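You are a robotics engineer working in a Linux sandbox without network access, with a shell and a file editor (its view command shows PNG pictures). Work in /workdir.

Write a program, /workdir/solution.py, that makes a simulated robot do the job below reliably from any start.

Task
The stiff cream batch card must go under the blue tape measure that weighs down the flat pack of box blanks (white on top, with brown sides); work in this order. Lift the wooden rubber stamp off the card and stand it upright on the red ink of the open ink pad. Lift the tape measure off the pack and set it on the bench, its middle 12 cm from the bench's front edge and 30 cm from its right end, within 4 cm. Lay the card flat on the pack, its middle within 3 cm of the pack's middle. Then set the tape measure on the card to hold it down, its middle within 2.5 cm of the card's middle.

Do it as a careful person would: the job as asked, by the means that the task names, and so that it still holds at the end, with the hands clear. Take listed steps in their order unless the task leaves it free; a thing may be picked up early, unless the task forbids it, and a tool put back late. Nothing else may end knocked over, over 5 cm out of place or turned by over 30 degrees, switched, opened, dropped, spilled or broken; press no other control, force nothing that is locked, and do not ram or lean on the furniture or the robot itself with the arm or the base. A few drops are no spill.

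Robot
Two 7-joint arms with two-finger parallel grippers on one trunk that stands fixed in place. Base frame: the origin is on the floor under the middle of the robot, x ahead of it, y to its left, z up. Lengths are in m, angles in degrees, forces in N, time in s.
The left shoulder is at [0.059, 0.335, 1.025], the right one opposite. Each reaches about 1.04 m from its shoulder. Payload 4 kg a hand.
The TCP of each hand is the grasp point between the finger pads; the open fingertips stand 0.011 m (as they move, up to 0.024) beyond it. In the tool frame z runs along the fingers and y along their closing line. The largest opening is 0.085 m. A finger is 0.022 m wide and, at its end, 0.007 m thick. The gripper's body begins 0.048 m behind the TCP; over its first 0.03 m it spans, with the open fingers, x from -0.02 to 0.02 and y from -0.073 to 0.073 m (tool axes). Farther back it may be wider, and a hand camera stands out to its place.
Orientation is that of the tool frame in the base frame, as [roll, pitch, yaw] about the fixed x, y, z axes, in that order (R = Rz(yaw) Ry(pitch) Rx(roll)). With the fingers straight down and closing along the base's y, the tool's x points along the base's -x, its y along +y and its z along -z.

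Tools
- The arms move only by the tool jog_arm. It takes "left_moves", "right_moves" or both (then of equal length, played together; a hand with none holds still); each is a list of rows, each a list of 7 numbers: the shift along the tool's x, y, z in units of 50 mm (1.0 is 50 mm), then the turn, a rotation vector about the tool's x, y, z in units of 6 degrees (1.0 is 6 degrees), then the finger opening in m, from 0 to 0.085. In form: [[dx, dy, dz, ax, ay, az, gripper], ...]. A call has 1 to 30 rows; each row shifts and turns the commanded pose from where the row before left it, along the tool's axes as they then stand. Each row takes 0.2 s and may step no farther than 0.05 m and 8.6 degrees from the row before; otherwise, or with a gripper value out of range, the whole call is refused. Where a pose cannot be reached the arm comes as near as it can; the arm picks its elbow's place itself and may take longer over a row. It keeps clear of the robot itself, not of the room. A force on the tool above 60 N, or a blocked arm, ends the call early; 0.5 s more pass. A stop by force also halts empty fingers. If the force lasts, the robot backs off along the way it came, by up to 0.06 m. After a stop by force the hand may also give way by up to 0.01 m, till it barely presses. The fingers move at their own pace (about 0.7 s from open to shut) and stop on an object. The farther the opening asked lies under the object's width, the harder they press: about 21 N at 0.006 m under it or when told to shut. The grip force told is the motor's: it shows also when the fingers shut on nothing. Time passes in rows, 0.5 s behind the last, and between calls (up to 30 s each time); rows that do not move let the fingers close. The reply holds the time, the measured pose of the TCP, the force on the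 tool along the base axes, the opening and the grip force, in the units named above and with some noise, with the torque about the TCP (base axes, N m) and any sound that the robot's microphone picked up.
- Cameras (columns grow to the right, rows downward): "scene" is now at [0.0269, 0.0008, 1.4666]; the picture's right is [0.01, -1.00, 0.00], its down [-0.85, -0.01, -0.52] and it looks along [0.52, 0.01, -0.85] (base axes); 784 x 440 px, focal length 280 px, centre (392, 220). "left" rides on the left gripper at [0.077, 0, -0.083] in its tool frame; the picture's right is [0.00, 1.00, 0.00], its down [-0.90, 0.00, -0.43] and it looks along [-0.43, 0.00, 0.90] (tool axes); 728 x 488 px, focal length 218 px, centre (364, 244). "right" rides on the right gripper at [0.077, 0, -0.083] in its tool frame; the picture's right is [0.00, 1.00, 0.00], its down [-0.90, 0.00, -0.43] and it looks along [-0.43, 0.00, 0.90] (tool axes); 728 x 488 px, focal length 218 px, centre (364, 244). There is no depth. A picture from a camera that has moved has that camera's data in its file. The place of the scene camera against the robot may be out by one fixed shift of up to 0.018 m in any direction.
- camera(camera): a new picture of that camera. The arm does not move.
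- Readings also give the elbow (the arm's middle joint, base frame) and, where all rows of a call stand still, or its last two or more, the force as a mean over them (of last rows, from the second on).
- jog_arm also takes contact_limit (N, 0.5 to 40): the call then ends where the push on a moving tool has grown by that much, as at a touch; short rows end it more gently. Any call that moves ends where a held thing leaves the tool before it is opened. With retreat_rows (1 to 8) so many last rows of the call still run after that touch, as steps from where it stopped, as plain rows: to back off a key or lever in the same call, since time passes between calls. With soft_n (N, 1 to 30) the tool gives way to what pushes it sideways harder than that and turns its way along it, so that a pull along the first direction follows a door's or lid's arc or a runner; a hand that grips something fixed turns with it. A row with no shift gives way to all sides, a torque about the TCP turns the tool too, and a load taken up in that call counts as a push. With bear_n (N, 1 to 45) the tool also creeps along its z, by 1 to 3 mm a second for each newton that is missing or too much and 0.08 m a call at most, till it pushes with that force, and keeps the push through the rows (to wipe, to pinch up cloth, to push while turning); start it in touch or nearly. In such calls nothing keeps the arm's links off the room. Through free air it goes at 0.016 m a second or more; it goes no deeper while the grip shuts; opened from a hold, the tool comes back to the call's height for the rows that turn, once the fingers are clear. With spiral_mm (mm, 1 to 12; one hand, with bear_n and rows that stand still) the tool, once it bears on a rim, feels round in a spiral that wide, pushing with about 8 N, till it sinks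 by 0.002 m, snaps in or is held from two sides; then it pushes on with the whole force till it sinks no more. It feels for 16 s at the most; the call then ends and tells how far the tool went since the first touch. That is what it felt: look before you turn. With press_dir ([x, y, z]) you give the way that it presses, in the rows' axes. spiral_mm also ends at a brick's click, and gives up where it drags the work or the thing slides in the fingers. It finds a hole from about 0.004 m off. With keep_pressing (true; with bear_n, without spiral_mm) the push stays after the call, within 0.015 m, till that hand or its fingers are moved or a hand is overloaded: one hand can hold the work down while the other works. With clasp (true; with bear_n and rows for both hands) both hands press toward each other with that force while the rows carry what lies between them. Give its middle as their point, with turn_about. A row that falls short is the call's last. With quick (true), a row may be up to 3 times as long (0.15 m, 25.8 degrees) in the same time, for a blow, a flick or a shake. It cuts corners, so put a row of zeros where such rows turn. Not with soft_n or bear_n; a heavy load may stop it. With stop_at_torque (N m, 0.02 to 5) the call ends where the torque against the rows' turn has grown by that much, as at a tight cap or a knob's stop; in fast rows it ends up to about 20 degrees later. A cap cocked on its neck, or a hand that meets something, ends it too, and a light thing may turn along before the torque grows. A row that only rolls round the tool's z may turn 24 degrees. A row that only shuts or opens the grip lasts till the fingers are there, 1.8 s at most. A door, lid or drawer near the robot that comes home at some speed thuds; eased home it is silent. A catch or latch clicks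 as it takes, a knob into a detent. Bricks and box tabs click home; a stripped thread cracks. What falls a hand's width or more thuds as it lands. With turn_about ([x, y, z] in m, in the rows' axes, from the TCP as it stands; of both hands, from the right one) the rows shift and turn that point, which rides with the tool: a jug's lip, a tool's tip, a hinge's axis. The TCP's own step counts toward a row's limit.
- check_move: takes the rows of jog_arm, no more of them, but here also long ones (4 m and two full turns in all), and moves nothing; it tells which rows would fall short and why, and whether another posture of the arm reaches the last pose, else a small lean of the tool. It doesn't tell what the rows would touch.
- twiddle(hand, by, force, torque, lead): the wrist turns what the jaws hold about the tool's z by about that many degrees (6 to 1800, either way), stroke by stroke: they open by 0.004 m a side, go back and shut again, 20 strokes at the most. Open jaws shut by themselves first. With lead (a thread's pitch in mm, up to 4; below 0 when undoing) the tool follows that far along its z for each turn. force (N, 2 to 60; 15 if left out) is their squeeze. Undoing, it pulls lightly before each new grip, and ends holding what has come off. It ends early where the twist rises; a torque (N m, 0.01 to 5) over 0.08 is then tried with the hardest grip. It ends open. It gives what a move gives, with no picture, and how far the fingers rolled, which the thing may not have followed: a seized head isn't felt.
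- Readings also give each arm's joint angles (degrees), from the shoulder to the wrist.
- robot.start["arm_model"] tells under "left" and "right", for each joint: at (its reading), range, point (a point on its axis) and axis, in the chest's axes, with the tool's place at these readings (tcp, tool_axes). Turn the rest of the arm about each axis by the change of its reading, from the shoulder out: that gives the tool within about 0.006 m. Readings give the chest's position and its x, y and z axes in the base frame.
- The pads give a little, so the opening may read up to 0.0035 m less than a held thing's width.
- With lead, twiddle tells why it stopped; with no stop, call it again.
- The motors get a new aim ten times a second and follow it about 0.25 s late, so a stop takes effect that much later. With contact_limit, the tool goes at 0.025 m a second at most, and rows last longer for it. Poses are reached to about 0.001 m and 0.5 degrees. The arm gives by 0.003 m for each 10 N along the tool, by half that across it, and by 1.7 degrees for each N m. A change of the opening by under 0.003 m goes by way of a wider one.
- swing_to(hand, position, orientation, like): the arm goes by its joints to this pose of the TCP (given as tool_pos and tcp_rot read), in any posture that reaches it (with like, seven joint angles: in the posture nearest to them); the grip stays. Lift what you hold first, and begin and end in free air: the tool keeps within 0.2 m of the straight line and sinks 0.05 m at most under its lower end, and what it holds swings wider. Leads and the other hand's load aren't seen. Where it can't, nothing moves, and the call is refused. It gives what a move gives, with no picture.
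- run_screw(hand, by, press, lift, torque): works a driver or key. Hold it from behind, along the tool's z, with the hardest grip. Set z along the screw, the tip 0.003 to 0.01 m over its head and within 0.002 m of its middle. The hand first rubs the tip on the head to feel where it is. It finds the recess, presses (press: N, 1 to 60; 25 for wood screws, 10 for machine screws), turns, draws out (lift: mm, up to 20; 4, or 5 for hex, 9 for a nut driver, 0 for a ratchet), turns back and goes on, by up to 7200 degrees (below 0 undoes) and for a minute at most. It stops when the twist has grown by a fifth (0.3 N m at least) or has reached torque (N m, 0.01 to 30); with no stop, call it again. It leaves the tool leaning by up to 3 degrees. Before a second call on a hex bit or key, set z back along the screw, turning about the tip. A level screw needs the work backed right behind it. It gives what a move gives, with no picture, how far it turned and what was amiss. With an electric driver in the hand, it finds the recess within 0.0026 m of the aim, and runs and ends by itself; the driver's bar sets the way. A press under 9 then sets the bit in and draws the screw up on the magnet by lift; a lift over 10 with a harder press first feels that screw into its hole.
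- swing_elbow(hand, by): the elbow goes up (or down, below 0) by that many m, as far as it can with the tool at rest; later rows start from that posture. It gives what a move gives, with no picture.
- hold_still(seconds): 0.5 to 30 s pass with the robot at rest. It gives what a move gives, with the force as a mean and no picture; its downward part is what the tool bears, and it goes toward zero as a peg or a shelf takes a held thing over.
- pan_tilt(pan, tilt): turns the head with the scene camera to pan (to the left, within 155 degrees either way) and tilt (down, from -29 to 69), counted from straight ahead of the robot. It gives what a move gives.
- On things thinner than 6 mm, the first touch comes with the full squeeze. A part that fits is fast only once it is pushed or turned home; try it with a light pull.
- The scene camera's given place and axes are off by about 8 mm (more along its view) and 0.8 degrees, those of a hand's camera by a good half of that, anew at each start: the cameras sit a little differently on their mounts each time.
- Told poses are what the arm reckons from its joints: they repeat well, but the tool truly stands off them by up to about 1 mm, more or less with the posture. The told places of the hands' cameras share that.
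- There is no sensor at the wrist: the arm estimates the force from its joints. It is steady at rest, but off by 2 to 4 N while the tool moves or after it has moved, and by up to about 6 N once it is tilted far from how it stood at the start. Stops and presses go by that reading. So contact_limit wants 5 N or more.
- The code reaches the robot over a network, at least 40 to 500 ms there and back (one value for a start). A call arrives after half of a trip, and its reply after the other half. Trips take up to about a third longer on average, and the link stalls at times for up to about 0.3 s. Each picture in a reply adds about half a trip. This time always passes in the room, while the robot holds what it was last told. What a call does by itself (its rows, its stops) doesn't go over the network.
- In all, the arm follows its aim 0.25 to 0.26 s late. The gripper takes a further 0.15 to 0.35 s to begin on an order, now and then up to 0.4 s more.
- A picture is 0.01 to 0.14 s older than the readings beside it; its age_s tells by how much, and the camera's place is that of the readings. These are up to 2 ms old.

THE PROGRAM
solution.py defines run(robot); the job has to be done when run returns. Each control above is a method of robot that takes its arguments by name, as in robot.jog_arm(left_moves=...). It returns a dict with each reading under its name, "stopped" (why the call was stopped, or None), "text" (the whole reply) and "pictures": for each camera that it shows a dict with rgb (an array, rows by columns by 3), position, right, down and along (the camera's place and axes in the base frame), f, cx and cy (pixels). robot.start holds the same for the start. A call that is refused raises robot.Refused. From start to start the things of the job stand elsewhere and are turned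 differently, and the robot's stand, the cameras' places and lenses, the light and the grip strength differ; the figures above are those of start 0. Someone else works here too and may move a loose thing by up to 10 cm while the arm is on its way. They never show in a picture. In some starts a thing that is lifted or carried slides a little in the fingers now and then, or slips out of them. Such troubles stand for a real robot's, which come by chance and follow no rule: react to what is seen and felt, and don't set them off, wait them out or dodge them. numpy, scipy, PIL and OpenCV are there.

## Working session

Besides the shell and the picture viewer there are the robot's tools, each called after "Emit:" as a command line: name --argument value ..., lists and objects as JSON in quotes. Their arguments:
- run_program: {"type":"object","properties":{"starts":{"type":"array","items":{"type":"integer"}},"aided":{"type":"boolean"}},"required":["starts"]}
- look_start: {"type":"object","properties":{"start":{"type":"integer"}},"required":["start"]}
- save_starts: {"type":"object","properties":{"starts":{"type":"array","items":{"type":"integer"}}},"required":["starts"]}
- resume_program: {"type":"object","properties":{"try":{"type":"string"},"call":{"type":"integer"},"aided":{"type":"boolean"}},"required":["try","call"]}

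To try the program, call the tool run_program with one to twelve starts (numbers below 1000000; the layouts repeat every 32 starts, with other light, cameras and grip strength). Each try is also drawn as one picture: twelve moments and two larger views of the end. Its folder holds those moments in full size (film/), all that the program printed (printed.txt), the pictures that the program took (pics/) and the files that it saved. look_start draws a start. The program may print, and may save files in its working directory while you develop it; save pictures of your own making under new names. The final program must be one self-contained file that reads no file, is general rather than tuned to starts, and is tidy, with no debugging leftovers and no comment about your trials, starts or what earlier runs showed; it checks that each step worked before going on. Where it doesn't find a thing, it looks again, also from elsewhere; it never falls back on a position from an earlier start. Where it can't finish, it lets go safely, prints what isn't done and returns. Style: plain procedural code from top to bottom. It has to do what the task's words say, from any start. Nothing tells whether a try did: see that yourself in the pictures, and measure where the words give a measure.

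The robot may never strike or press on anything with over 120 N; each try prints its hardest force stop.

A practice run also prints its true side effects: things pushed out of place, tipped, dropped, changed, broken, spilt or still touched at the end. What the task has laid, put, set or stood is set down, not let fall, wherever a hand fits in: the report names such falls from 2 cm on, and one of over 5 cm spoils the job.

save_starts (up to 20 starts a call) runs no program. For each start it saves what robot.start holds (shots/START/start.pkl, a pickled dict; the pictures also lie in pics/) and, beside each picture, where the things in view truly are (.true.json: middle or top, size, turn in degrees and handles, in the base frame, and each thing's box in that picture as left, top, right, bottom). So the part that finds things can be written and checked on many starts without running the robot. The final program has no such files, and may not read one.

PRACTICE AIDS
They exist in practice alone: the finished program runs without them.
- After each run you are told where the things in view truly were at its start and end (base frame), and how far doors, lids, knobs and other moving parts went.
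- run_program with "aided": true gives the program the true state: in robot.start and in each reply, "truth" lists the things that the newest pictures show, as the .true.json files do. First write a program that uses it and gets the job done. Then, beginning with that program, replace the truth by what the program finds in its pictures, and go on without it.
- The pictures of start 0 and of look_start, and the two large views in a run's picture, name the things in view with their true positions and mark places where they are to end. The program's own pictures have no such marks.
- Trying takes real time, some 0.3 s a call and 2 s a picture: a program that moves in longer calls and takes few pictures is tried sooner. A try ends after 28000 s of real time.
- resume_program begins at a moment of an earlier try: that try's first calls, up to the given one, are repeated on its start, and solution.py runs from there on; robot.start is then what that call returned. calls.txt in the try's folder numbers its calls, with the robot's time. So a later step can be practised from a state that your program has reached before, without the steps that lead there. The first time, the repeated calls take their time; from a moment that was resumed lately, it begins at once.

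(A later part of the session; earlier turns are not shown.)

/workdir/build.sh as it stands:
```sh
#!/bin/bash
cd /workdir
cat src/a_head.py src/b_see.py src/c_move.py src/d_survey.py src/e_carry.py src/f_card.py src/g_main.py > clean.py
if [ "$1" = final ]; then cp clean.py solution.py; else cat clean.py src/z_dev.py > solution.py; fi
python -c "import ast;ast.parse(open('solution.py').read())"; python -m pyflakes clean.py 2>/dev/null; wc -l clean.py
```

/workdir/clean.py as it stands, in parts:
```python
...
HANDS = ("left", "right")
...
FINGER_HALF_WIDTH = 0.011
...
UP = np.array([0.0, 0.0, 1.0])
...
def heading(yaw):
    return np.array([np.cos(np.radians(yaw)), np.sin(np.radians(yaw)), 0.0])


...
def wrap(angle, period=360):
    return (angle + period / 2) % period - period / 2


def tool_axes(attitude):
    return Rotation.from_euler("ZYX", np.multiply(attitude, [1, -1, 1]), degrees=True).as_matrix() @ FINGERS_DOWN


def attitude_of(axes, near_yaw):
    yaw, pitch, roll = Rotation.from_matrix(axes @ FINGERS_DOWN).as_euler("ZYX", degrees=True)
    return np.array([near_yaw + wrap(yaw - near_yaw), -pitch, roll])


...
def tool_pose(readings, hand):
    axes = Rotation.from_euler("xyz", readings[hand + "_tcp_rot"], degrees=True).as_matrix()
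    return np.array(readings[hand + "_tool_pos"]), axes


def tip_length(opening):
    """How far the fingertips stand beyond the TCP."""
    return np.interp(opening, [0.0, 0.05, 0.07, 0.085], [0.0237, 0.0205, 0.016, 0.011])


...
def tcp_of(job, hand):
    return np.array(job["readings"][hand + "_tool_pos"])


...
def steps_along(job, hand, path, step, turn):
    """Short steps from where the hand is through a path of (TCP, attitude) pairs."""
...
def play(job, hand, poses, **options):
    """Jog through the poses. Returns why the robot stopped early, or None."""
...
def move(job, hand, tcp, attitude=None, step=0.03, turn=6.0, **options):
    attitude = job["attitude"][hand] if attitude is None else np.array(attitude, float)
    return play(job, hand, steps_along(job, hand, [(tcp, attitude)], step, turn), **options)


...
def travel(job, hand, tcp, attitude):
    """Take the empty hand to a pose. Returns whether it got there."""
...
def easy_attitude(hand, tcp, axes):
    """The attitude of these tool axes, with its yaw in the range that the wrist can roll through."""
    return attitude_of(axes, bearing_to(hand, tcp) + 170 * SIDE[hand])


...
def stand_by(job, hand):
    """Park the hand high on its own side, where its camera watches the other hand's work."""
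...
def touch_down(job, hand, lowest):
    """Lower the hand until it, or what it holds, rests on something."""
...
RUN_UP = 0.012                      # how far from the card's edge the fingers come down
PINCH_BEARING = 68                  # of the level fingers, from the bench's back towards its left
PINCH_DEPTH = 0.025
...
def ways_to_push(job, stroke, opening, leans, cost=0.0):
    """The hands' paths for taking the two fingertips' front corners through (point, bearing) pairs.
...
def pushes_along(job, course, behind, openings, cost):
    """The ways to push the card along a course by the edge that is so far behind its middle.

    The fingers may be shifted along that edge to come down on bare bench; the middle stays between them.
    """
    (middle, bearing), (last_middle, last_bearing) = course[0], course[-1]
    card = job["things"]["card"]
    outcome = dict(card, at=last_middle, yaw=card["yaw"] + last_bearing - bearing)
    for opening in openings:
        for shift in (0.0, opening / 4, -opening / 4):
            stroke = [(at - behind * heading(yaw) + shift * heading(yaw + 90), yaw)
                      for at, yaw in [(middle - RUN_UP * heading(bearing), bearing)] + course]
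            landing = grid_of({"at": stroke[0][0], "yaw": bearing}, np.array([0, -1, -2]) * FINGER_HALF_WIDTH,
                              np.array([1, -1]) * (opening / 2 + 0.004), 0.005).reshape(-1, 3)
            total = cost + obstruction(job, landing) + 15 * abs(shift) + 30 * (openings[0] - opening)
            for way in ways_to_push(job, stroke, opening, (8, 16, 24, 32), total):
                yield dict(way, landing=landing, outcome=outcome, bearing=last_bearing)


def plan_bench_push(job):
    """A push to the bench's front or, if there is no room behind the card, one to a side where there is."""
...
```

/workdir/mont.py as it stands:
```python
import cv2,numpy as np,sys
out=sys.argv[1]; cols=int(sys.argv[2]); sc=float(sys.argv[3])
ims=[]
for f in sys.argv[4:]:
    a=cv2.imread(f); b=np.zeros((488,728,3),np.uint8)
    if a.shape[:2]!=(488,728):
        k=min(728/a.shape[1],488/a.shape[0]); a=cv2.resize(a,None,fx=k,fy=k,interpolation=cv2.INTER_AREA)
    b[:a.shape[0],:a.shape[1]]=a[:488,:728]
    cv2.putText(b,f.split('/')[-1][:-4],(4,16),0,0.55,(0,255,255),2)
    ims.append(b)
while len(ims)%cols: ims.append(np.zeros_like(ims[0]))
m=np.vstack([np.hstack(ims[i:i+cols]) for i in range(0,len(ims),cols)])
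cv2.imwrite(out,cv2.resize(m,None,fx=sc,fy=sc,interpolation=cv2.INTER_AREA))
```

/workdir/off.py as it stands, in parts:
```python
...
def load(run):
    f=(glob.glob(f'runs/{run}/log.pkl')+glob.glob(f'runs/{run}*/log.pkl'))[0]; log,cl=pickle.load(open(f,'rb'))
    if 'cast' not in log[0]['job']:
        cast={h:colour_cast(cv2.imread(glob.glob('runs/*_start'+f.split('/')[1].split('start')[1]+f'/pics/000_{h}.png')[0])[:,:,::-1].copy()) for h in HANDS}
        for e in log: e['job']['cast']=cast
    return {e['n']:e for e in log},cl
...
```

```bash
cd /workdir && R=runs/044_start613; sed -n '92,122p' $R/calls.txt | paste -sd'|'; python - <<'EOF'
import glob,json
for f in sorted(glob.glob('/workdir/runs/044_start613/pics/*.json'))[-22:]:
    d=json.load(open(f)); print(f.split('/')[-1][:-5],d['position'],end=' | ')
EOF
```

```text
92 140.2 s jog_arm|93 140.2 s camera|94 140.9 s check_move|95 143.3 s jog_arm|96 143.3 s camera|97 143.5 s camera|98 146.5 s jog_arm|99 146.6 s camera|100 146.7 s camera|101 149.2 s jog_arm|102 150.6 s jog_arm|103 155.7 s jog_arm|104 156.7 s jog_arm|105 157.4 s jog_arm|106 158.4 s jog_arm|107 160.9 s jog_arm|108 161.0 s camera|109 165.5 s jog_arm|110 165.5 s camera|111 173.1 s jog_arm|112 173.2 s camera|113 179.9 s jog_arm|114 182.3 s jog_arm|115 184.8 s jog_arm|116 184.9 s camera|117 185.0 s camera|118 190.9 s jog_arm|119 194.0 s jog_arm|120 194.0 s camera|121 201.0 s jog_arm|122 204.8 s jog_arm
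092_left [0.6257, -0.1757, 0.9639] | 094_left [0.6223, -0.2158, 0.9604] | 097_left [0.6198, -0.2575, 0.9574] | 098_left [0.6198, -0.2573, 0.9566] | 100_left [0.6187, -0.2563, 0.9572] | 109_right [0.5914, -0.2565, 1.0703] | 112_right [0.5676, -0.0435, 1.0708] | 116_left [0.4752, 0.4174, 1.1914] | 117_right [0.6774, -0.0308, 0.975] | 119_left [0.4752, 0.4174, 1.1915] | 120_right [0.6777, -0.0309, 0.918] | 129_right [0.491, -0.0443, 1.0705] | 132_right [0.5158, -0.106, 1.0621] | 134_right [0.4864, -0.0227, 1.0704] | 139_left [0.4616, 0.1995, 1.2098] | 140_right [0.459, -0.1987, 1.2091] | 144_left [0.5254, -0.053, 1.072] | 148_right [0.5097, -0.0291, 1.0714] | 154_left [0.4448, 0.2522, 1.2116] | 155_right [0.4429, -0.2522, 1.2113] | 159_left [0.4634, -0.0147, 1.0692] | 164_right [0.5052, -0.0542, 1.0706] | 
```

View /workdir/runs/044_start613/film.png

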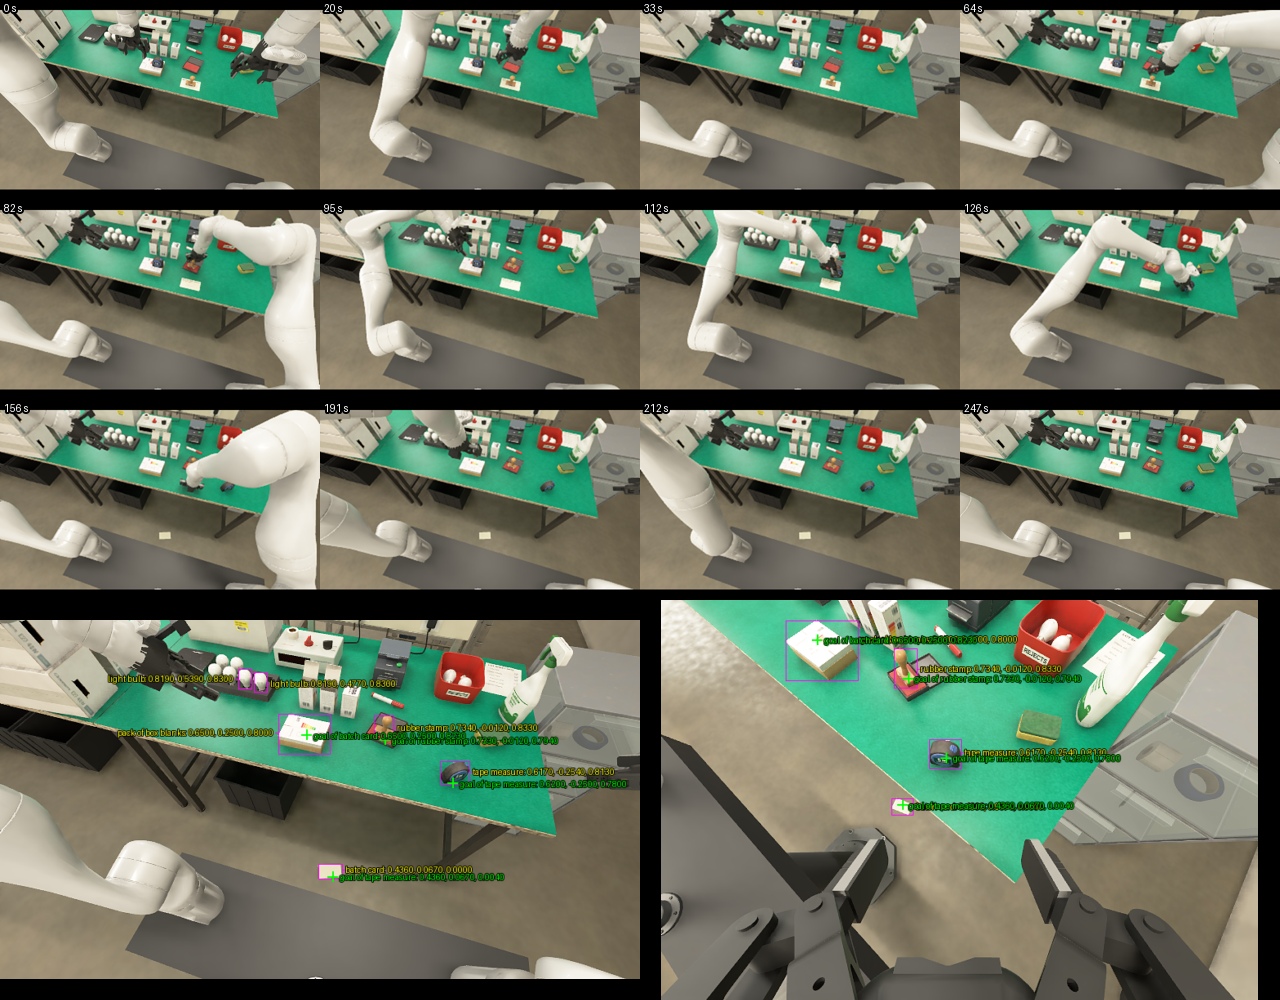

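```bash
cd /workdir && P=runs/044_start613/pics && python mont.py view/f613.png 3 0.62 $P/112_right.png $P/116_left.png $P/117_right.png $P/119_left.png $P/120_right.png $P/129_right.png; ls runs/044_start613/film | paste -sd' '; ./build.sh
```

```text
00_0s.png 01_20s.png 02_33s.png 03_64s.png 04_82s.png 05_95s.png 06_112s.png 07_126s.png 08_156s.png 09_191s.png 10_212s.png 11_247s.png
1487 clean.py
```

View /workdir/view/f613.png

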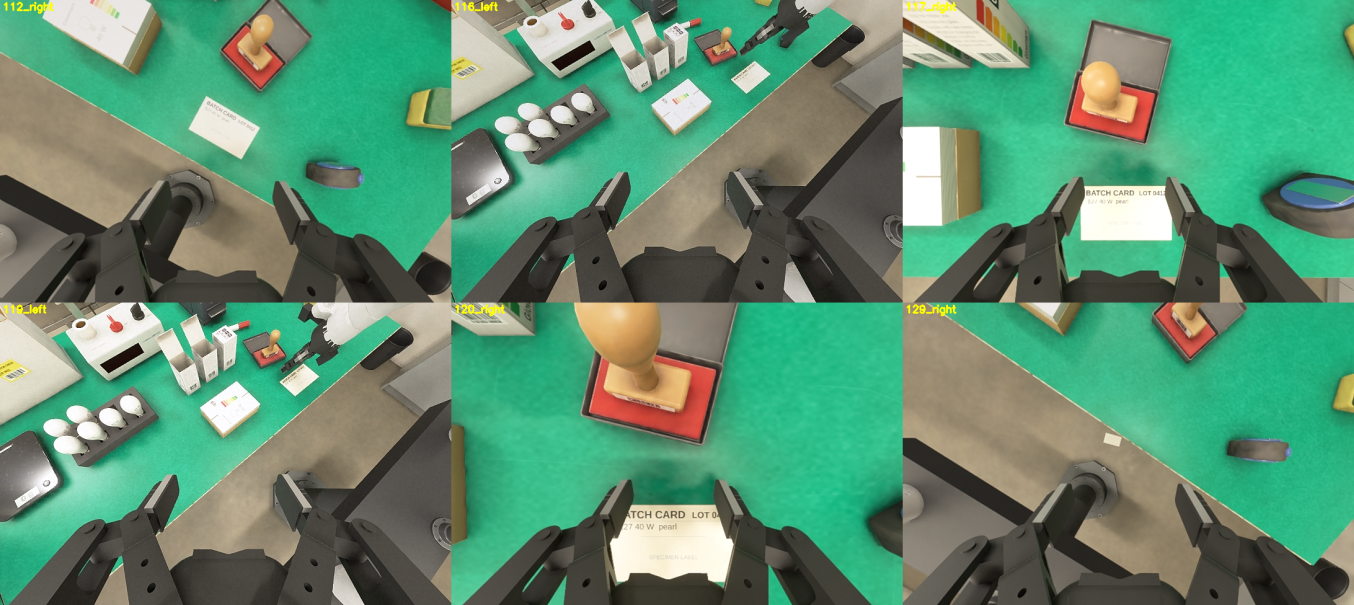

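```bash
cd /workdir && cat > solution.py <<'EOF'
def run(robot):
    s = robot.start
    print({k: s[k] for k in ("time_s", "right_tool_pos", "right_tcp_rot", "right_force", "right_gripper_width", "stopped")})
    print(s["text"][:300].replace("\n", " | "))
    for cam in ("left", "right"):
        print([(t["centre"], t["yaw"], t["tilt"]) for t in robot.camera(camera=cam)["truth"] if t["name"] == "batch card"])
EOF
```

```text
(no output)
```

Emit:
resume_program --try "044_start613" --call 102 --aided true

```text
start 613: the program ran to its end; ended at 151 s after 2 calls; force stops 0; side effects: none; picture: runs/045_start613/film.png
truly, at the start (base frame, m): rubber stamp middle [0.59, -0.03, 0.82], turned -90.0 degrees; pad top [0.733, -0.012, 0.794], turned -104.0 degrees; tape measure middle [0.65, 0.21, 0.853], turned -90.0 degrees; checking bench top top [0.64, 0.3, 0.78], turned -90.0 degrees; batch card middle [0.59, -0.03, 0.78], turned -90.0 degrees; pack of box blanks middle [0.65, 0.25, 0.8], turned 0.0 degrees; sample box flap middle [0.817, 0.13, 0.876], turned to -0.0 degrees (shut 0.0, open 150.0); empty bulb box middle [0.82, 0.29, 0.828], turned -90.0 degrees; empty bulb box flap middle [0.863, 0.29, 0.901], turned to 125.0 degrees (shut 0.0, open 150.0); empty bulb box middle [0.82, 0.21, 0.828], turned -90.0 degrees; empty bulb box flap middle [0.863, 0.21, 0.901], turned to 125.0 degrees (shut 0.0, open 150.0); sample box middle [0.82, 0.13, 0.828], turned -90.0 degrees
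truly, at the end (base frame, m): rubber stamp middle [0.734, -0.012, 0.833], turned -104.0 degrees; pad top [0.733, -0.012, 0.794], turned -104.0 degrees; tape measure middle [0.617, -0.254, 0.813], turned -60.0 degrees; checking bench top top [0.64, 0.3, 0.78], turned -90.0 degrees; batch card middle [0.59, -0.03, 0.78], turned -90.0 degrees; pack of box blanks middle [0.65, 0.25, 0.8], turned 0.0 degrees; ink pad middle [0.768, -0.021, 0.788], turned -104.0 degrees; sample box middle [0.82, 0.13, 0.828], turned -90.0 degrees; sample box flap middle [0.817, 0.13, 0.876], turned to -0.0 degrees (shut 0.0, open 150.0); marker pen middle [0.918, 0.0, 0.789], turned -107.0 degrees; empty bulb box middle [0.82, 0.21, 0.828], turned -90.0 degrees; empty bulb box flap middle [0.863, 0.21, 0.901], turned to 125.0 degrees (shut 0.0, open 150.0); empty bulb box middle [0.82, 0.29, 0.828], turned -90.0 degrees; sponge middle [0.83, -0.38, 0.796]; empty bulb box flap middle [0.863, 0.29, 0.901], turned to 125.0 degrees (shut 0.0, open 150.0); print button middle [1.04, -0.01, 0.861], slid to -0.0 (shut 0.0, open 0.004)
truly, parts that move: sample box flap turns from 0 (shut) to 150 (open) degrees: -0 at the start, -0 to -0 on the way, -0 at the end; empty bulb box flap turns from 0 (shut) to 150 (open) degrees: 125 at the start, 125 to 125 on the way, 125 at the end; empty bulb box flap turns from 0 (shut) to 150 (open) degrees: 125 at the start, 125 to 125 on the way, 125 at the end; empty bulb box flap turns from 0 (shut) to 150 (open) degrees: 125 at the start, 125 to 125 on the way, 125 at the end; print button slides from 0 (shut) to 4 (open) mm: -0 at the start, -0 to -0 on the way, -0 at the end
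{'time_s': 150.6, 'right_tool_pos': [0.6426, -0.0306, 0.7996], 'right_tcp_rot': [-180.0, -24.0, -0.2], 'right_force': [-1.1, 0.3, 0.6], 'right_gripper_width': 0.0703, 'stopped': "stopped in row 4 (right hand): the force on the tool changed by as much as was asked; the commanded pose now lies on the row's line, as far along as the tool got"}
time_s: 150.6 | left_tool_pos: [0.4699, 0.42, 1.0776] | left_tcp_rot: [179.4, -39.9, -39.6] | left_force: [1.8, -0.8, -0.4] | left_ft_torque: [0.14, 0.21, 0.05] | left_gripper_width: 0.0851 | left_finger_force: 0.1 | left_joint angles: [-94.0, 51.6, -107.4, 105.4, 32.0, 56.7, 25.6] | left_elbow: [0.0241, 0.6541, 1.
[([0.59, -0.03, 0.78], -90.0, 0)]
[([0.59, -0.03, 0.78], -90.0, 0)]
```

Emit:
resume_program --try "044_start613" --call 103 --aided true

```text
start 613: the program ran to its end; ended at 156 s after 2 calls; force stops 0; side effects: card tipped; card on the floor; card was dropped, not set down; batch card was let fall 76 cm into its place; picture: runs/046_start613/film.png
truly, at the start (base frame, m): rubber stamp middle [0.59, -0.03, 0.82], turned -90.0 degrees; pad top [0.733, -0.012, 0.794], turned -104.0 degrees; tape measure middle [0.65, 0.21, 0.853], turned -90.0 degrees; checking bench top top [0.64, 0.3, 0.78], turned -90.0 degrees; batch card middle [0.59, -0.03, 0.78], turned -90.0 degrees; pack of box blanks middle [0.65, 0.25, 0.8], turned 0.0 degrees; sample box flap middle [0.817, 0.13, 0.876], turned to -0.0 degrees (shut 0.0, open 150.0); empty bulb box middle [0.82, 0.29, 0.828], turned -90.0 degrees; empty bulb box flap middle [0.863, 0.29, 0.901], turned to 125.0 degrees (shut 0.0, open 150.0); empty bulb box middle [0.82, 0.21, 0.828], turned -90.0 degrees; empty bulb box flap middle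 [0.863, 0.21, 0.901], turned to 125.0 degrees (shut 0.0, open 150.0); sample box middle [0.82, 0.13, 0.828], turned -90.0 degrees
truly, at the end (base frame, m): rubber stamp middle [0.734, -0.012, 0.833], turned -104.0 degrees; pad top [0.733, -0.012, 0.794], turned -104.0 degrees; tape measure middle [0.617, -0.254, 0.813], turned -60.0 degrees; checking bench top top [0.64, 0.3, 0.78], turned -90.0 degrees; batch card middle [0.436, 0.067, 0.0], turned -71.0 degrees; pack of box blanks middle [0.65, 0.25, 0.8], turned 0.0 degrees; ink pad middle [0.768, -0.021, 0.788], turned -104.0 degrees; sample box middle [0.82, 0.13, 0.828], turned -90.0 degrees; sample box flap middle [0.817, 0.13, 0.876], turned to -0.0 degrees (shut 0.0, open 150.0); empty bulb box middle [0.82, 0.21, 0.828], turned -90.0 degrees; marker pen middle [0.918, 0.0, 0.789], turned -107.0 degrees; empty bulb box flap middle [0.863, 0.21, 0.901], turned to 125.0 degrees (shut 0.0, open 150.0); empty bulb box middle [0.82, 0.29, 0.828], turned -90.0 degrees; light bulb middle [0.819, 0.477, 0.83], turned -70.0 degrees; light bulb middle [0.819, 0.539, 0.83], turned -90.0 degrees; sponge middle [0.83, -0.38, 0.796]
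truly, parts that move: sample box flap turns from 0 (shut) to 150 (open) degrees: -0 at the start, -0 to -0 on the way, -0 at the end; empty bulb box flap turns from 0 (shut) to 150 (open) degrees: 125 at the start, 125 to 125 on the way, 125 at the end; empty bulb box flap turns from 0 (shut) to 150 (open) degrees: 125 at the start, 125 to 125 on the way, 125 at the end; print button slides from 0 (shut) to 4 (open) mm: -0 at the start, -0 to -0 on the way, -0 at the end; empty bulb box flap turns from 0 (shut) to 150 (open) degrees: 125 at the start, 125 to 125 on the way, 125 at the end
{'time_s': 155.7, 'right_tool_pos': [0.5585, -0.0302, 0.7994], 'right_tcp_rot': [-179.9, -24.9, 0.0], 'right_force': [5.7, -0.1, 7.8], 'right_gripper_width': 0.0707, 'stopped': None}
time_s: 155.7 | left_tool_pos: [0.4699, 0.42, 1.0776] | left_tcp_rot: [179.4, -39.9, -39.6] | left_force: [3.5, -0.7, -1.7] | left_ft_torque: [-0.01, 0.27, -0.08] | left_gripper_width: 0.0851 | left_finger_force: 0.1 | left_joint angles: [-94.0, 51.6, -107.4, 105.4, 32.0, 56.7, 25.6] | left_elbow: [0.0231, 0.6541, 
[([0.436, 0.067, 0.0], -71.0, 180)]
[([0.436, 0.067, 0.0], -71.0, 180)]
```

```bash
cd /workdir && cp clean.py solution.py && cat >> solution.py <<'EOF'

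def run(robot):
    job = dict(robot=robot, readings=robot.start, opening={"right": 0.07})
    job["attitude"] = {"right": attitude_of(tool_pose(robot.start, "right")[1], -180)}
    att = np.array([-180.0, -24.0, 0.0]); p = tcp_of(job, "right")
    path = [(p - [d, 0, 0], att) for d in 0.012 + 0.004 * np.arange(20)]
    poses = steps_along(job, "right", path, 0.006, 4.0)
    pressing = {"bear_n": 8, "press_dir": (-UP @ tool_axes(att)).tolist()}
    for i in range(0, len(poses) - 1, 2):
        play(job, "right", poses[i:i + 3], **pressing)
        t = [t for t in robot.camera(camera="left")["truth"] if t["name"] == "batch card"]
        print(np.round(tcp_of(job, "right"), 4)[[0, 2]], job["readings"]["right_force"], [(x["centre"], x["yaw"], x["tilt"]) for x in t])
EOF
grep -B4 "truth batch .* d \[ *-\?[0-9]* *-\?[0-9]* *0\]" runs/0{26,27,28,36,37,38}*/trace.txt | grep "truth batch" | awk -F'd \\[' '{split($2,a," "); if (a[2]>25 || a[2]<-25 || a[1]>25) print}' | cut -c6-110 | head -12
```

```text
026_start68/trace.txt:[157 299s]    truth batch  [0.6   0.286 0.82 ] yaw -90.0 d [ 0 37  0] tilt 0
026_start69/trace.txt:[97 130s]    truth batch  [0.586 0.066 0.78 ] yaw -92.0 d [-4 96  0] tilt 0
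026_start69/trace.txt:[151 242s]    truth batch  [0.653 0.234 0.82 ] yaw -90.0 d [ 1 37  0] tilt 0
026_start70/trace.txt:[147 241s]    truth batch  [0.648 0.236 0.82 ] yaw -89.0 d [-1 37  0] tilt 0
026_start71/trace.txt:[107 151s]    truth batch  [ 0.632 -0.167  0.78 ] yaw -89.0 d [ -8 -87   0] tilt 0
026_start71/trace.txt:[160 263s]    truth batch  [0.7   0.187 0.82 ] yaw -90.0 d [ 0 40  0] tilt 0
026_start72/trace.txt:[168 287s]    truth batch  [0.649 0.185 0.82 ] yaw -90.0 d [ 0 40  0] tilt 0
026_start74/trace.txt:[108 158s]    truth batch  [ 0.619 -0.133  0.78 ] yaw -91.0 d [ 29 -53   0] tilt 0
026_start74/trace.txt:[161 280s]    truth batch  [0.646 0.185 0.82 ] yaw -89.0 d [-1 42  0] tilt 0
026_start75/trace.txt:[154 261s]    truth batch  [0.641 0.307 0.82 ] yaw -89.0 d [-8 58  0] tilt 0
026_start76/trace.txt:[104 145s]    truth batch  [ 0.555 -0.032  0.78 ] yaw -92.0 d [-35  48   0] tilt 0
026_start76/trace.txt:[158 260s]    truth batch  [0.65  0.187 0.82 ] yaw -89.0 d [-1 36  0] tilt 0grep: runs/028*/trace.txt: No such file or directory
```

Emit:
resume_program --try "044_start613" --call 102 --aided true

```text
start 613: the program ran to its end; ended at 162 s after 22 calls; force stops 0; side effects: card is still touched; picture: runs/047_start613/film.png
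truly, at the start (base frame, m): rubber stamp middle [0.59, -0.03, 0.82], turned -90.0 degrees; pad top [0.733, -0.012, 0.794], turned -104.0 degrees; tape measure middle [0.65, 0.21, 0.853], turned -90.0 degrees; checking bench top top [0.64, 0.3, 0.78], turned -90.0 degrees; batch card middle [0.59, -0.03, 0.78], turned -90.0 degrees; pack of box blanks middle [0.65, 0.25, 0.8], turned 0.0 degrees; sample box flap middle [0.817, 0.13, 0.876], turned to -0.0 degrees (shut 0.0, open 150.0); empty bulb box middle [0.82, 0.29, 0.828], turned -90.0 degrees; empty bulb box flap middle [0.863, 0.29, 0.901], turned to 125.0 degrees (shut 0.0, open 150.0); empty bulb box middle [0.82, 0.21, 0.828], turned -90.0 degrees; empty bulb box flap middle [0.863, 0.21, 0.901], turned to 125.0 degrees (shut 0.0, open 150.0); sample box middle [0.82, 0.13, 0.828], turned -90.0 degrees
truly, at the end (base frame, m): rubber stamp middle [0.734, -0.012, 0.833], turned -104.0 degrees; pad top [0.733, -0.012, 0.794], turned -104.0 degrees; tape measure middle [0.617, -0.254, 0.813], turned -60.0 degrees; checking bench top top [0.64, 0.3, 0.78], turned -90.0 degrees; batch card middle [0.519, -0.029, 0.78], turned -90.0 degrees; pack of box blanks middle [0.65, 0.25, 0.8], turned 0.0 degrees; ink pad middle [0.768, -0.021, 0.788], turned -104.0 degrees; sample box middle [0.82, 0.13, 0.828], turned -90.0 degrees; sample box flap middle [0.817, 0.13, 0.876], turned to -0.0 degrees (shut 0.0, open 150.0); empty bulb box middle [0.82, 0.21, 0.828], turned -90.0 degrees; marker pen middle [0.918, 0.0, 0.789], turned -107.0 degrees; empty bulb box flap middle [0.863, 0.21, 0.901], turned to 125.0 degrees (shut 0.0, open 150.0); empty bulb box middle [0.82, 0.29, 0.828], turned -90.0 degrees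; light bulb middle [0.819, 0.477, 0.83], turned -70.0 degrees; light bulb middle [0.819, 0.539, 0.83], turned -90.0 degrees; sponge middle [0.83, -0.38, 0.796]
truly, parts that move: sample box flap turns from 0 (shut) to 150 (open) degrees: -0 at the start, -0 to -0 on the way, -0 at the end; empty bulb box flap turns from 0 (shut) to 150 (open) degrees: 125 at the start, 125 to 125 on the way, 125 at the end; empty bulb box flap turns from 0 (shut) to 150 (open) degrees: 125 at the start, 125 to 125 on the way, 125 at the end; print button slides from 0 (shut) to 4 (open) mm: -0 at the start, -0 to -0 on the way, -0 at the end; empty bulb box flap turns from 0 (shut) to 150 (open) degrees: 125 at the start, 125 to 125 on the way, 125 at the end
[0.6383 0.7994] [4.0, -0.5, 4.8] [([0.59, -0.03, 0.78], -90.0, 0)]
[0.6327 0.7995] [5.7, -0.5, 7.1] [([0.59, -0.03, 0.78], -90.0, 0)]
[0.6249 0.7995] [6.6, -0.3, 8.2] [([0.582, -0.03, 0.78], -89.0, 0)]
[0.6165 0.7995] [7.3, -0.6, 8.2] [([0.575, -0.03, 0.78], -90.0, 0)]
[0.6077 0.7996] [5.0, 0.0, 7.2] [([0.564, -0.028, 0.78], -93.0, 0)]
[0.601  0.7994] [6.3, -0.9, 7.3] [([0.559, -0.029, 0.78], -91.0, 0)]
[0.5922 0.7993] [6.1, -0.6, 8.7] [([0.55, -0.03, 0.78], -90.0, 0)]
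[0.5844 0.7995] [7.3, 0.7, 7.3] [([0.541, -0.028, 0.78], -92.0, 0)]
[0.5762 0.7994] [6.4, -0.2, 7.0] [([0.53, -0.03, 0.78], -87.0, 0)]
[0.5701 0.7993] [8.1, -0.5, 10.1] [([0.527, -0.03, 0.78], -88.0, 0)]
[0.5606 0.7994] [6.7, -1.0, 7.4] [([0.519, -0.029, 0.78], -90.0, 0)]
```

```bash
cd /workdir && cat > t45.py <<'EOF'
import glob,re,numpy as np
out=[]
for f in sorted(glob.glob('runs/0[234]*/trace.txt')):
    L=open(f).read().split('\n'); b=next((l for l in L if ' bench [' in l),None)
    if not b: continue
    edge=round(float(re.findall(r'-?\d+\.\d*',b.split('[')[2])[0])/0.05)*0.05
    for i,l in enumerate(L):
        if 'STEP lift_card' in l:
            j=max(k for k in range(i) if 'STEP' in L[k])
            if 'push_card_to_edge' not in L[j]: continue
            ch=next((x for x in L[j:i] if 'choose' in x),''); tr=[x for x in L[j:i] if 'truth batch' in x]
            if not tr: continue
            v=re.findall(r'-?\d+\.?\d*',tr[-1].split('batch')[1]); c=re.findall(r'-?\d+\.?\d*',ch.split('choose')[1])
            out.append((round((float(v[0])-edge)*1000),round(float(v[3])+90),int(float(c[2])),f[5:].split('/')[0][-3:]))
a=np.array([o[:3] for o in out]); print(len(a),'inset mm',dict(zip(*[x.tolist() for x in np.unique(a[:,0],return_counts=True)])),'\nyaw',dict(zip(*[x.tolist() for x in np.unique(a[:,1],return_counts=True)])))
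for p in np.unique(a[:,2]): s=a[a[:,2]==p]; print('pitch',p,len(s),s[:,0].mean().round(1),s[:,0].min(),np.abs(s[:,1]).max())
EOF
python t45.py
```

```text
57 inset mm {6: 1, 8: 1, 9: 2, 10: 7, 11: 11, 12: 16, 13: 11, 14: 7, 16: 1} 
yaw {-1: 5, 0: 39, 1: 10, 2: 3}
pitch -24 6 10.3 6 2
pitch -16 16 12.2 10 1
pitch -8 35 11.8 9 1
```

```bash
cd /workdir && grep -n "" runs/044_start610/calls.txt | sed -n '92,112p' | cut -d: -f2 | paste -sd'|'; cat > x8.py <<'EOF'

def truth(job):
    for cam in ("left", "right"):
        t = [t for t in job["robot"].camera(camera=cam)["truth"] if t["name"] == "batch card"]
        if t: return np.array(t[0]["centre"]), t[0]["yaw"]
def run(robot):
    job = dict(robot=robot, readings=robot.start, opening={"right": 0.07}, bench={"at": 0.78 * UP})
    job["attitude"] = {"right": attitude_of(tool_pose(robot.start, "right")[1], -180)}
    h = "right"; move(job, h, tcp_of(job, h) + 0.06 * UP); c, yaw = truth(job)
    for lean, bear, step in CONFIGS:
        gaps = []
        for _ in range(PASSES):
            out = c[0] < 0.63
            b = (0 if out else 180) + np.clip(wrap(yaw - 90, 180), -10, 10)
            att = np.array([-180 + wrap(b, 180), lean if out else -lean, 0.0])
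            across, _, along = tool_axes(att).T
            off = tip_length(0.07) * along + FINGER_HALF_WIDTH * across * np.sign(across @ heading(b))
            start = np.array([*c[:2], 0.78]) - 0.046 * heading(b) - off
            move(job, h, start + 0.05 * UP, att); move(job, h, start + 0.008 * UP, att, step=0.01)
            touch_down(job, h, start[2] - 0.01)
            p = tcp_of(job, h); pressing = {"bear_n": bear, "press_dir": (-UP @ tool_axes(att)).tolist()}
            for k in range(1, 9):
                goal = p + (0.004 + 0.016 * k) * heading(b)
                move(job, h, np.array([*goal[:2], tcp_of(job, h)[2]]), att, step=step * 1.05, **pressing)
                c, yaw = truth(job)
                gaps.append(int(round(1000 * ((c - tcp_of(job, h) - off) @ heading(b) - 0.038))))
                if (c[0] > 0.67 if out else c[0] < 0.595) or gaps[-1] < -8: break
            move(job, h, tcp_of(job, h) - 0.005 * heading(b) + 0.05 * UP); c, yaw = truth(job)
        print(lean, bear, step, " ".join(map(str, gaps)))
CONFIGS = [(8, 8, .004), (24, 8, .004), (16, 8, .004), (0, 8, .004), (8, 4, .004), (24, 4, .004), (8, 8, .002)]
PASSES = 6
EOF
cat clean.py x8.py > solution.py
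```

```text
92 137.1 s jog_arm|93 137.2 s camera|94 141.2 s jog_arm|95 142.6 s jog_arm|96 144.8 s jog_arm|97 146.1 s jog_arm|98 150.9 s jog_arm|99 151.7 s jog_arm|100 154.6 s jog_arm|101 154.8 s camera|102 157.7 s jog_arm|103 161.0 s jog_arm|104 161.1 s camera|105 161.8 s check_move|106 164.7 s jog_arm|107 164.8 s camera|108 165.1 s camera|109 168.3 s jog_arm|110 168.4 s camera|111 168.7 s camera|112 171.8 s jog_arm
```

Emit:
resume_program --try "044_start610" --call 108 --aided true

```text
start 610: the program ran to its end; ended at 706 s after 489 calls; force stops 0; side effects: sample box tipped; card broken; in sample box was pushed out of place; sample box was pushed out of place; picture: runs/048_start610/film.png
truly, at the start (base frame, m): rubber stamp middle [0.59, 0.02, 0.82], turned -90.0 degrees; pad top [0.856, -0.149, 0.794], turned -71.0 degrees; tape measure middle [0.65, 0.26, 0.853], turned -90.0 degrees; checking bench top top [0.64, 0.35, 0.78], turned -90.0 degrees; batch card middle [0.59, 0.02, 0.78], turned -90.0 degrees; pack of box blanks middle [0.65, 0.3, 0.8], turned 0.0 degrees
truly, at the end (base frame, m): rubber stamp middle [0.856, -0.149, 0.833], turned -69.0 degrees; pad top [0.856, -0.149, 0.794], turned -71.0 degrees; tape measure middle [0.62, -0.2, 0.813], turned -60.0 degrees; checking bench top top [0.64, 0.35, 0.78], turned -90.0 degrees; batch card middle [0.685, 0.045, 0.78], turned -83.0 degrees; pack of box blanks middle [0.65, 0.3, 0.8], turned 0.0 degrees; sample box middle [0.821, 0.09, 0.807], turned 84.0 degrees; sample box flap middle [0.82, 0.042, 0.807], turned to 0.0 degrees (shut 0.0, open 150.0); empty bulb box flap middle [0.863, 0.26, 0.901], turned to 125.0 degrees (shut 0.0, open 150.0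); empty bulb box middle [0.82, 0.26, 0.828], turned -90.0 degrees; marker pen middle [0.918, 0.05, 0.789], turned -107.0 degrees; empty bulb box flap middle [0.863, 0.34, 0.901], turned to 125.0 degrees (shut 0.0, open 150.0); empty bulb box middle [0.82, 0.34, 0.828], turned -90.0 degrees; print button middle [1.04, 0.04, 0.861], slid to -0.0 (shut 0.0, open 0.004); label printer middle [1.086, 0.07, 0.825], turned -90.0 degrees; ink pad middle [0.89, -0.137, 0.788], turned -71.0 degrees
truly, parts that move: sample box flap turns from 0 (shut) to 150 (open) degrees: -0 at the start, -0 to -0 on the way, 0 at the end; empty bulb box flap turns from 0 (shut) to 150 (open) degrees: 125 at the start, 125 to 125 on the way, 125 at the end; empty bulb box flap turns from 0 (shut) to 150 (open) degrees: 125 at the start, 125 to 125 on the way, 125 at the end; empty bulb box flap turns from 0 (shut) to 150 (open) degrees: 125 at the start, 125 to 125 on the way, 125 at the end; print button slides from 0 (shut) to 4 (open) mm: -0 at the start, -0 to -0 on the way, -0 at the end; voltage dial turns from 0 (shut) to 120 (open) degrees: 60 at the start, 60 to 60 on the way, 60 at the end
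8 8 0.004 5 -2 -34 -27 -28 -26 -27 -27
24 8 0.004 -21 -20 -20 -22 -23 -23
16 8 0.004 -25 -22 -23 -22 -20 -20
0 8 0.004 -31 -33 -42 -49 -36 -45
8 4 0.004 -3 -5 -5 -5 -6 -6 -6 -6 -101 -4 -19 0 0 0 0 -2 -11 -6 -22
24 4 0.004 4 0 3 0 0 3 2 2 2 3 2 2 2 3 1 1 0 1 0 1 4 4 4 4 4 4 4 4 2 3 3 3 3 3 2 2 3 2 2 2 2 3 2 1
8 8 0.002 0 0 1 0 0 -41 -1 0 0 0 0 0 1 0 0 0 0 0 0 0 0 0 0 0 0 1 0 0 0 1 1
```

View /workdir/runs/048_start610/film.png

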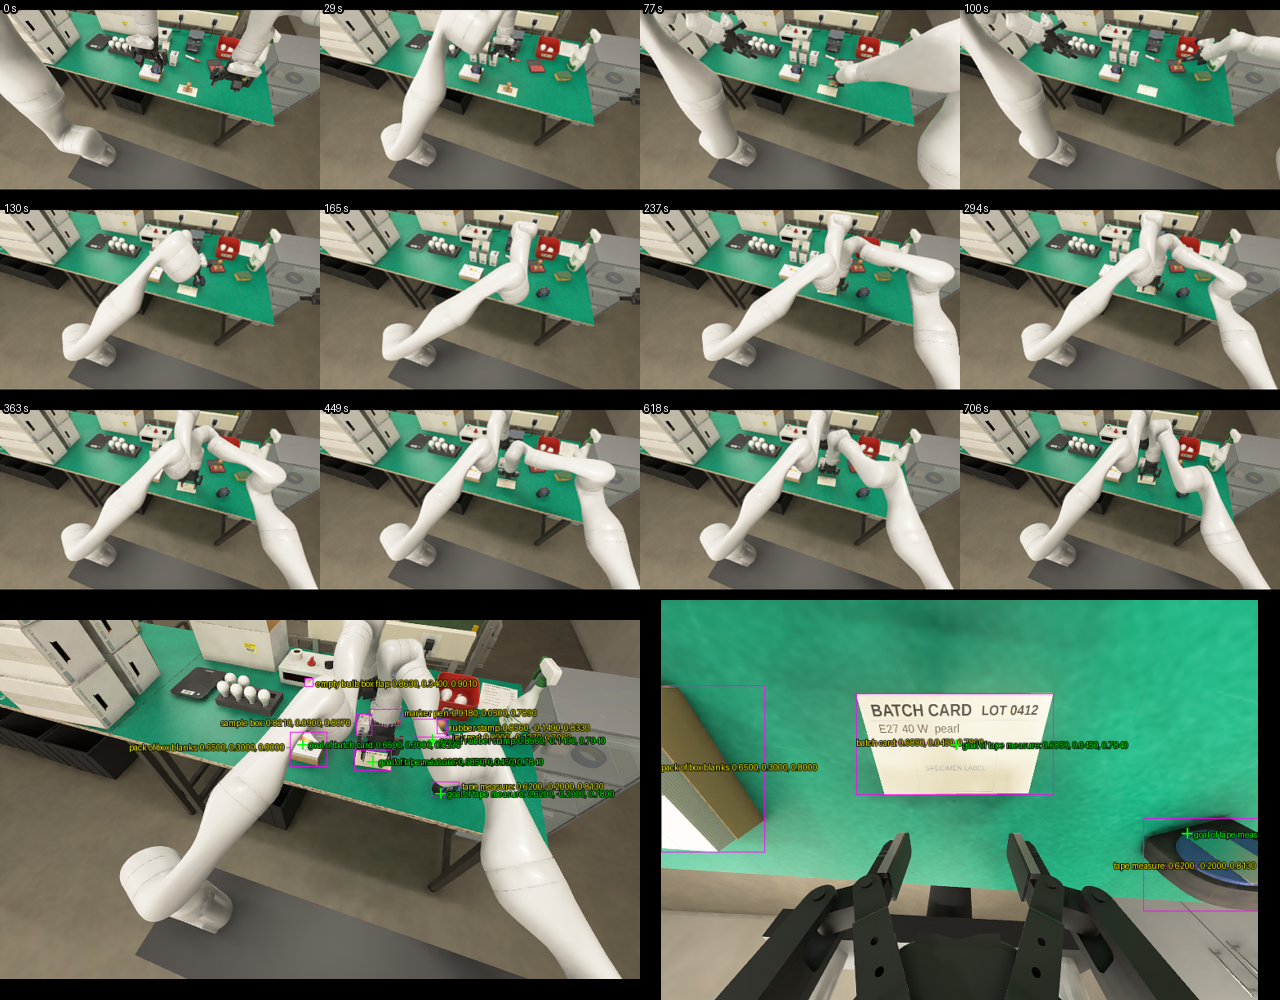

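```bash
cd /workdir && python - <<'EOF'
s=open('x8.py').read()
s=s.replace('''opening={"right": 0.07}''','''opening={"right": 0.07, "left": 0.07}''')
s=s.replace('''job["attitude"] = {"right": attitude_of(tool_pose(robot.start, "right")[1], -180)}''','''job["attitude"] = {h: easy_attitude(h, *tool_pose(robot.start, h)) for h in HANDS}; stand_by(job, "left")''')
s=s.replace('''move(job, h, tcp_of(job, h) + 0.06 * UP); c, yaw''','''travel(job, h, np.array([0.58, 0.02, 0.9]), np.array([-180.0, 0, 0])); c, yaw''')
s=s.replace('out = c[0] < 0.63','out = c[0] < 0.615').replace('c[0] > 0.67 if out else c[0] < 0.595','c[0] > 0.645 if out else c[0] < 0.59')
s=s.replace('''            move(job, h, tcp_of(job, h) - 0.005''','''            gaps.append(">" if out else "<")
            move(job, h, tcp_of(job, h) - 0.005''')
s=s.replace('CONFIGS = [(8, 8, .004), (24, 8, .004), (16, 8, .004), (0, 8, .004), (8, 4, .004), (24, 4, .004), (8, 8, .002)]','CONFIGS = [(8, 8, .004), (24, 8, .004), (16, 8, .004), (8, 8, .002), (16, 8, .002), (24, 8, .002), (8, 5, .004), (24, 5, .004)]')
open('x8.py','w').write(s)
EOF
cat clean.py x8.py > solution.py
```

```text
(no output)
```

Emit:
resume_program --try "044_start610" --call 108 --aided true

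```text
start 610: the program ran to its end; ended at 1022 s after 721 calls; force stops 0; side effects: none; picture: runs/049_start610/film.png
truly, at the start (base frame, m): rubber stamp middle [0.59, 0.02, 0.82], turned -90.0 degrees; pad top [0.856, -0.149, 0.794], turned -71.0 degrees; tape measure middle [0.65, 0.26, 0.853], turned -90.0 degrees; checking bench top top [0.64, 0.35, 0.78], turned -90.0 degrees; batch card middle [0.59, 0.02, 0.78], turned -90.0 degrees; pack of box blanks middle [0.65, 0.3, 0.8], turned 0.0 degrees
truly, at the end (base frame, m): rubber stamp middle [0.856, -0.149, 0.833], turned -69.0 degrees; pad top [0.856, -0.149, 0.794], turned -71.0 degrees; tape measure middle [0.62, -0.2, 0.813], turned -60.0 degrees; checking bench top top [0.64, 0.35, 0.78], turned -90.0 degrees; batch card middle [0.614, -0.024, 0.78], turned -108.0 degrees; pack of box blanks middle [0.65, 0.3, 0.8], turned 0.0 degrees; ink pad middle [0.89, -0.137, 0.788], turned -71.0 degrees; sample box flap middle [0.817, 0.18, 0.876], turned to -0.0 degrees (shut 0.0, open 150.0); sample box middle [0.82, 0.18, 0.828], turned -90.0 degrees; marker pen middle [0.918, 0.05, 0.789], turned -107.0 degrees; empty bulb box middle [0.82, 0.26, 0.828], turned -90.0 degrees; sponge middle [0.83, -0.33, 0.796]; empty bulb box flap middle [0.863, 0.26, 0.901], turned to 125.0 degrees (shut 0.0, open 150.0); print button middle [1.04, 0.04, 0.861], slid to -0.0 (shut 0.0, open 0.004); empty bulb box middle [0.82, 0.34, 0.828], turned -90.0 degrees; empty bulb box flap middle [0.863, 0.34, 0.901], turned to 125.0 degrees (shut 0.0, open 150.0)
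truly, parts that move: sample box flap turns from 0 (shut) to 150 (open) degrees: -0 at the start, -0 to -0 on the way, -0 at the end; empty bulb box flap turns from 0 (shut) to 150 (open) degrees: 125 at the start, 125 to 125 on the way, 125 at the end; empty bulb box flap turns from 0 (shut) to 150 (open) degrees: 125 at the start, 125 to 125 on the way, 125 at the end; empty bulb box flap turns from 0 (shut) to 150 (open) degrees: 125 at the start, 125 to 125 on the way, 125 at the end; print button slides from 0 (shut) to 4 (open) mm: -0 at the start, -0 to -0 on the way, -0 at the end
8 8 0.004 0 0 1 0 > 0 0 0 0 < 1 0 0 0 0 > 0 0 0 0 1 < 0 0 0 1 > -1 0 0 0 <
24 8 0.004 5 1 2 2 2 2 2 2 > 0 3 1 < 9 0 -8 -8 -8 -8 -8 -9 > 1 2 < 1 6 4 0 -1 0 0 -1 > 0 2 0 8 <
16 8 0.004 0 1 0 0 1 > 0 0 2 0 < 1 4 1 0 1 > 1 0 1 0 1 < 2 3 1 0 1 > 0 0 1 1 1 <
8 8 0.002 0 0 0 0 1 > 0 -1 0 0 0 < 0 1 0 1 1 > 0 0 0 0 0 < 1 0 1 0 0 > 0 0 0 0 0 <
16 8 0.002 0 1 1 0 1 > 0 1 0 1 0 < 0 1 3 0 0 > 0 0 1 1 1 < 1 1 0 0 0 > 1 0 1 1 <
24 8 0.002 2 2 4 28 > 2 6 3 2 2 < 4 1 4 19 > 4 2 2 2 1 < 7 11 2 22 > 3 1 2 2 0 3 <
8 5 0.004 0 1 0 0 0 > 1 0 0 0 0 < 0 1 0 0 0 > 0 0 0 0 < 0 0 0 0 > -1 0 0 0 <
24 5 0.004 10 -2 -15 > 4 -10 > -4 -18 < -5 -18 < -4 -20 > -5 -21 <
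```

```bash
cd /workdir && python - <<'EOF'
p='src/f_card.py'; s=open(p).read()
old='ways_to_push(job, stroke, opening, (8, 16, 24, 32), total)'
assert s.count(old)==1
s=s.replace(old,'ways_to_push(job, stroke, opening, BENCH_PUSH_LEANS, total)')
old='PINCH_BEARING = 68 '
s=s.replace(old,'BENCH_PUSH_LEANS = (8, 12, 16)      # steeper fingers wedge the card against the bench and flick it away\n'+old,1)
open(p,'w').write(s)
EOF
./build.sh && cat > t46.py <<'EOF'
from off import *
import clean,re
from multiprocessing import Pool
def one(run):
    try: log,cl=load(run)
    except Exception: return []
    if cl is None: return []
    out=[]
    for l in open(f'runs/{run}/trace.txt'):
        if 'STEP push_card_to_edge' not in l: continue
        n=int(re.match(r'\[(\d+)',l)[1]); e=next((e for k,e in log.items() if k>n),None)
        if not e: continue
        job=dict(e['job'],readings=e['readings'],clutter=cKDTree(cl)); row=[]
        clean.choose=lambda job,o:min(o,key=lambda x:x['cost'])
        for leans in ((8,16,24,32),(8,12,16)):
            clean.BENCH_PUSH_LEANS=leans; o=clean.plan_bench_push(job)
            row.append((round(float(o['cost']),1),o['hand'][0],*np.round(o['path'][1][1][:2]).astype(int).tolist(),o['opening']))
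        out.append((run,int(run.split('start')[1])%32,*row))
    return out
if __name__=='__main__':
    runs=[r.split('/')[1] for r in sorted(glob.glob('runs/0[23]*/log.pkl'))]
    rows=sum(Pool(2).map(one,runs),[]); print(len(rows),'pushes, layouts',len({r[1] for r in rows}),'max new cost',max(r[3][0] for r in rows),'leans',np.unique([abs(r[3][3]) for r in rows],return_counts=True))
    for r in rows:
        if abs(r[2][3])>16 or r[3][0]>2.5: print(r)
EOF
timeout 550 python t46.py
```

```text
1488 clean.py
65 pushes, layouts 27 max new cost 4.5 leans (array([ 8, 12, 16]), array([37, 10, 18]))
('026_start69', 5, (2.1, 'r', -180, -24, 0.07), (2.3, 'r', -180, -16, 0.05))
('026_start96', 0, (3.6, 'r', -180, -24, 0.03), (3.6, 'r', -180, -16, 0.03))
('027_start81', 17, (2.0, 'r', -180, -24, 0.07), (2.1, 'r', -180, -16, 0.05))
('027_start83', 19, (2.0, 'l', 180, -24, 0.07), (2.1, 'l', 180, -16, 0.05))
('036_start273', 17, (2.0, 'r', -180, -24, 0.07), (2.1, 'r', -180, -16, 0.05))
('037_start211', 19, (2.0, 'l', 180, -24, 0.07), (2.1, 'l', 180, -16, 0.07))
('037_start275', 19, (2.0, 'l', 180, -24, 0.07), (2.1, 'l', 180, -16, 0.05))
('037_start280', 24, (4.4, 'l', 90, -24, 0.04), (4.5, 'l', 90, -16, 0.04))
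('038_start401', 17, (2.0, 'r', -180, -24, 0.07), (2.1, 'r', -180, -16, 0.05))
('038_start403', 19, (2.0, 'l', 180, -24, 0.07), (2.1, 'l', 180, -16, 0.07))
```

```bash
cd /workdir && sed -i 's/^BENCH_PUSH_LEANS = (8, 12, 16)/BENCH_PUSH_LEANS = (8, 11, 14)/' src/f_card.py && sed -i 's/(8,12,16)/(8,11,14)/' t46.py && ./build.sh final && timeout 500 python t46.py | cut -c1-120 | head -4; cmp clean.py solution.py && awk 'length>120' solution.py | wc -l; cp solution.py final_v4.py; python -c "
for s in (709,721,723,704,728,741,706,716,718,726,733,735): print(s,s%32,end='; ')"
```

```text
1488 clean.py
65 pushes, layouts 27 max new cost 4.5 leans (array([ 8, 11, 14]), array([36,  8, 21]))
('026_start69', 5, (2.1, 'r', -180, -24, 0.07), (2.5, 'r', -180, -14, 0.05))
('026_start96', 0, (3.6, 'r', -180, -24, 0.03), (3.8, 'r', -180, -14, 0.03))
('027_start81', 17, (2.0, 'r', -180, -24, 0.07), (2.3, 'r', -180, -14, 0.05))
0
709 5; 721 17; 723 19; 704 0; 728 24; 741 5; 706 2; 716 12; 718 14; 726 22; 733 29; 735 31; 
```

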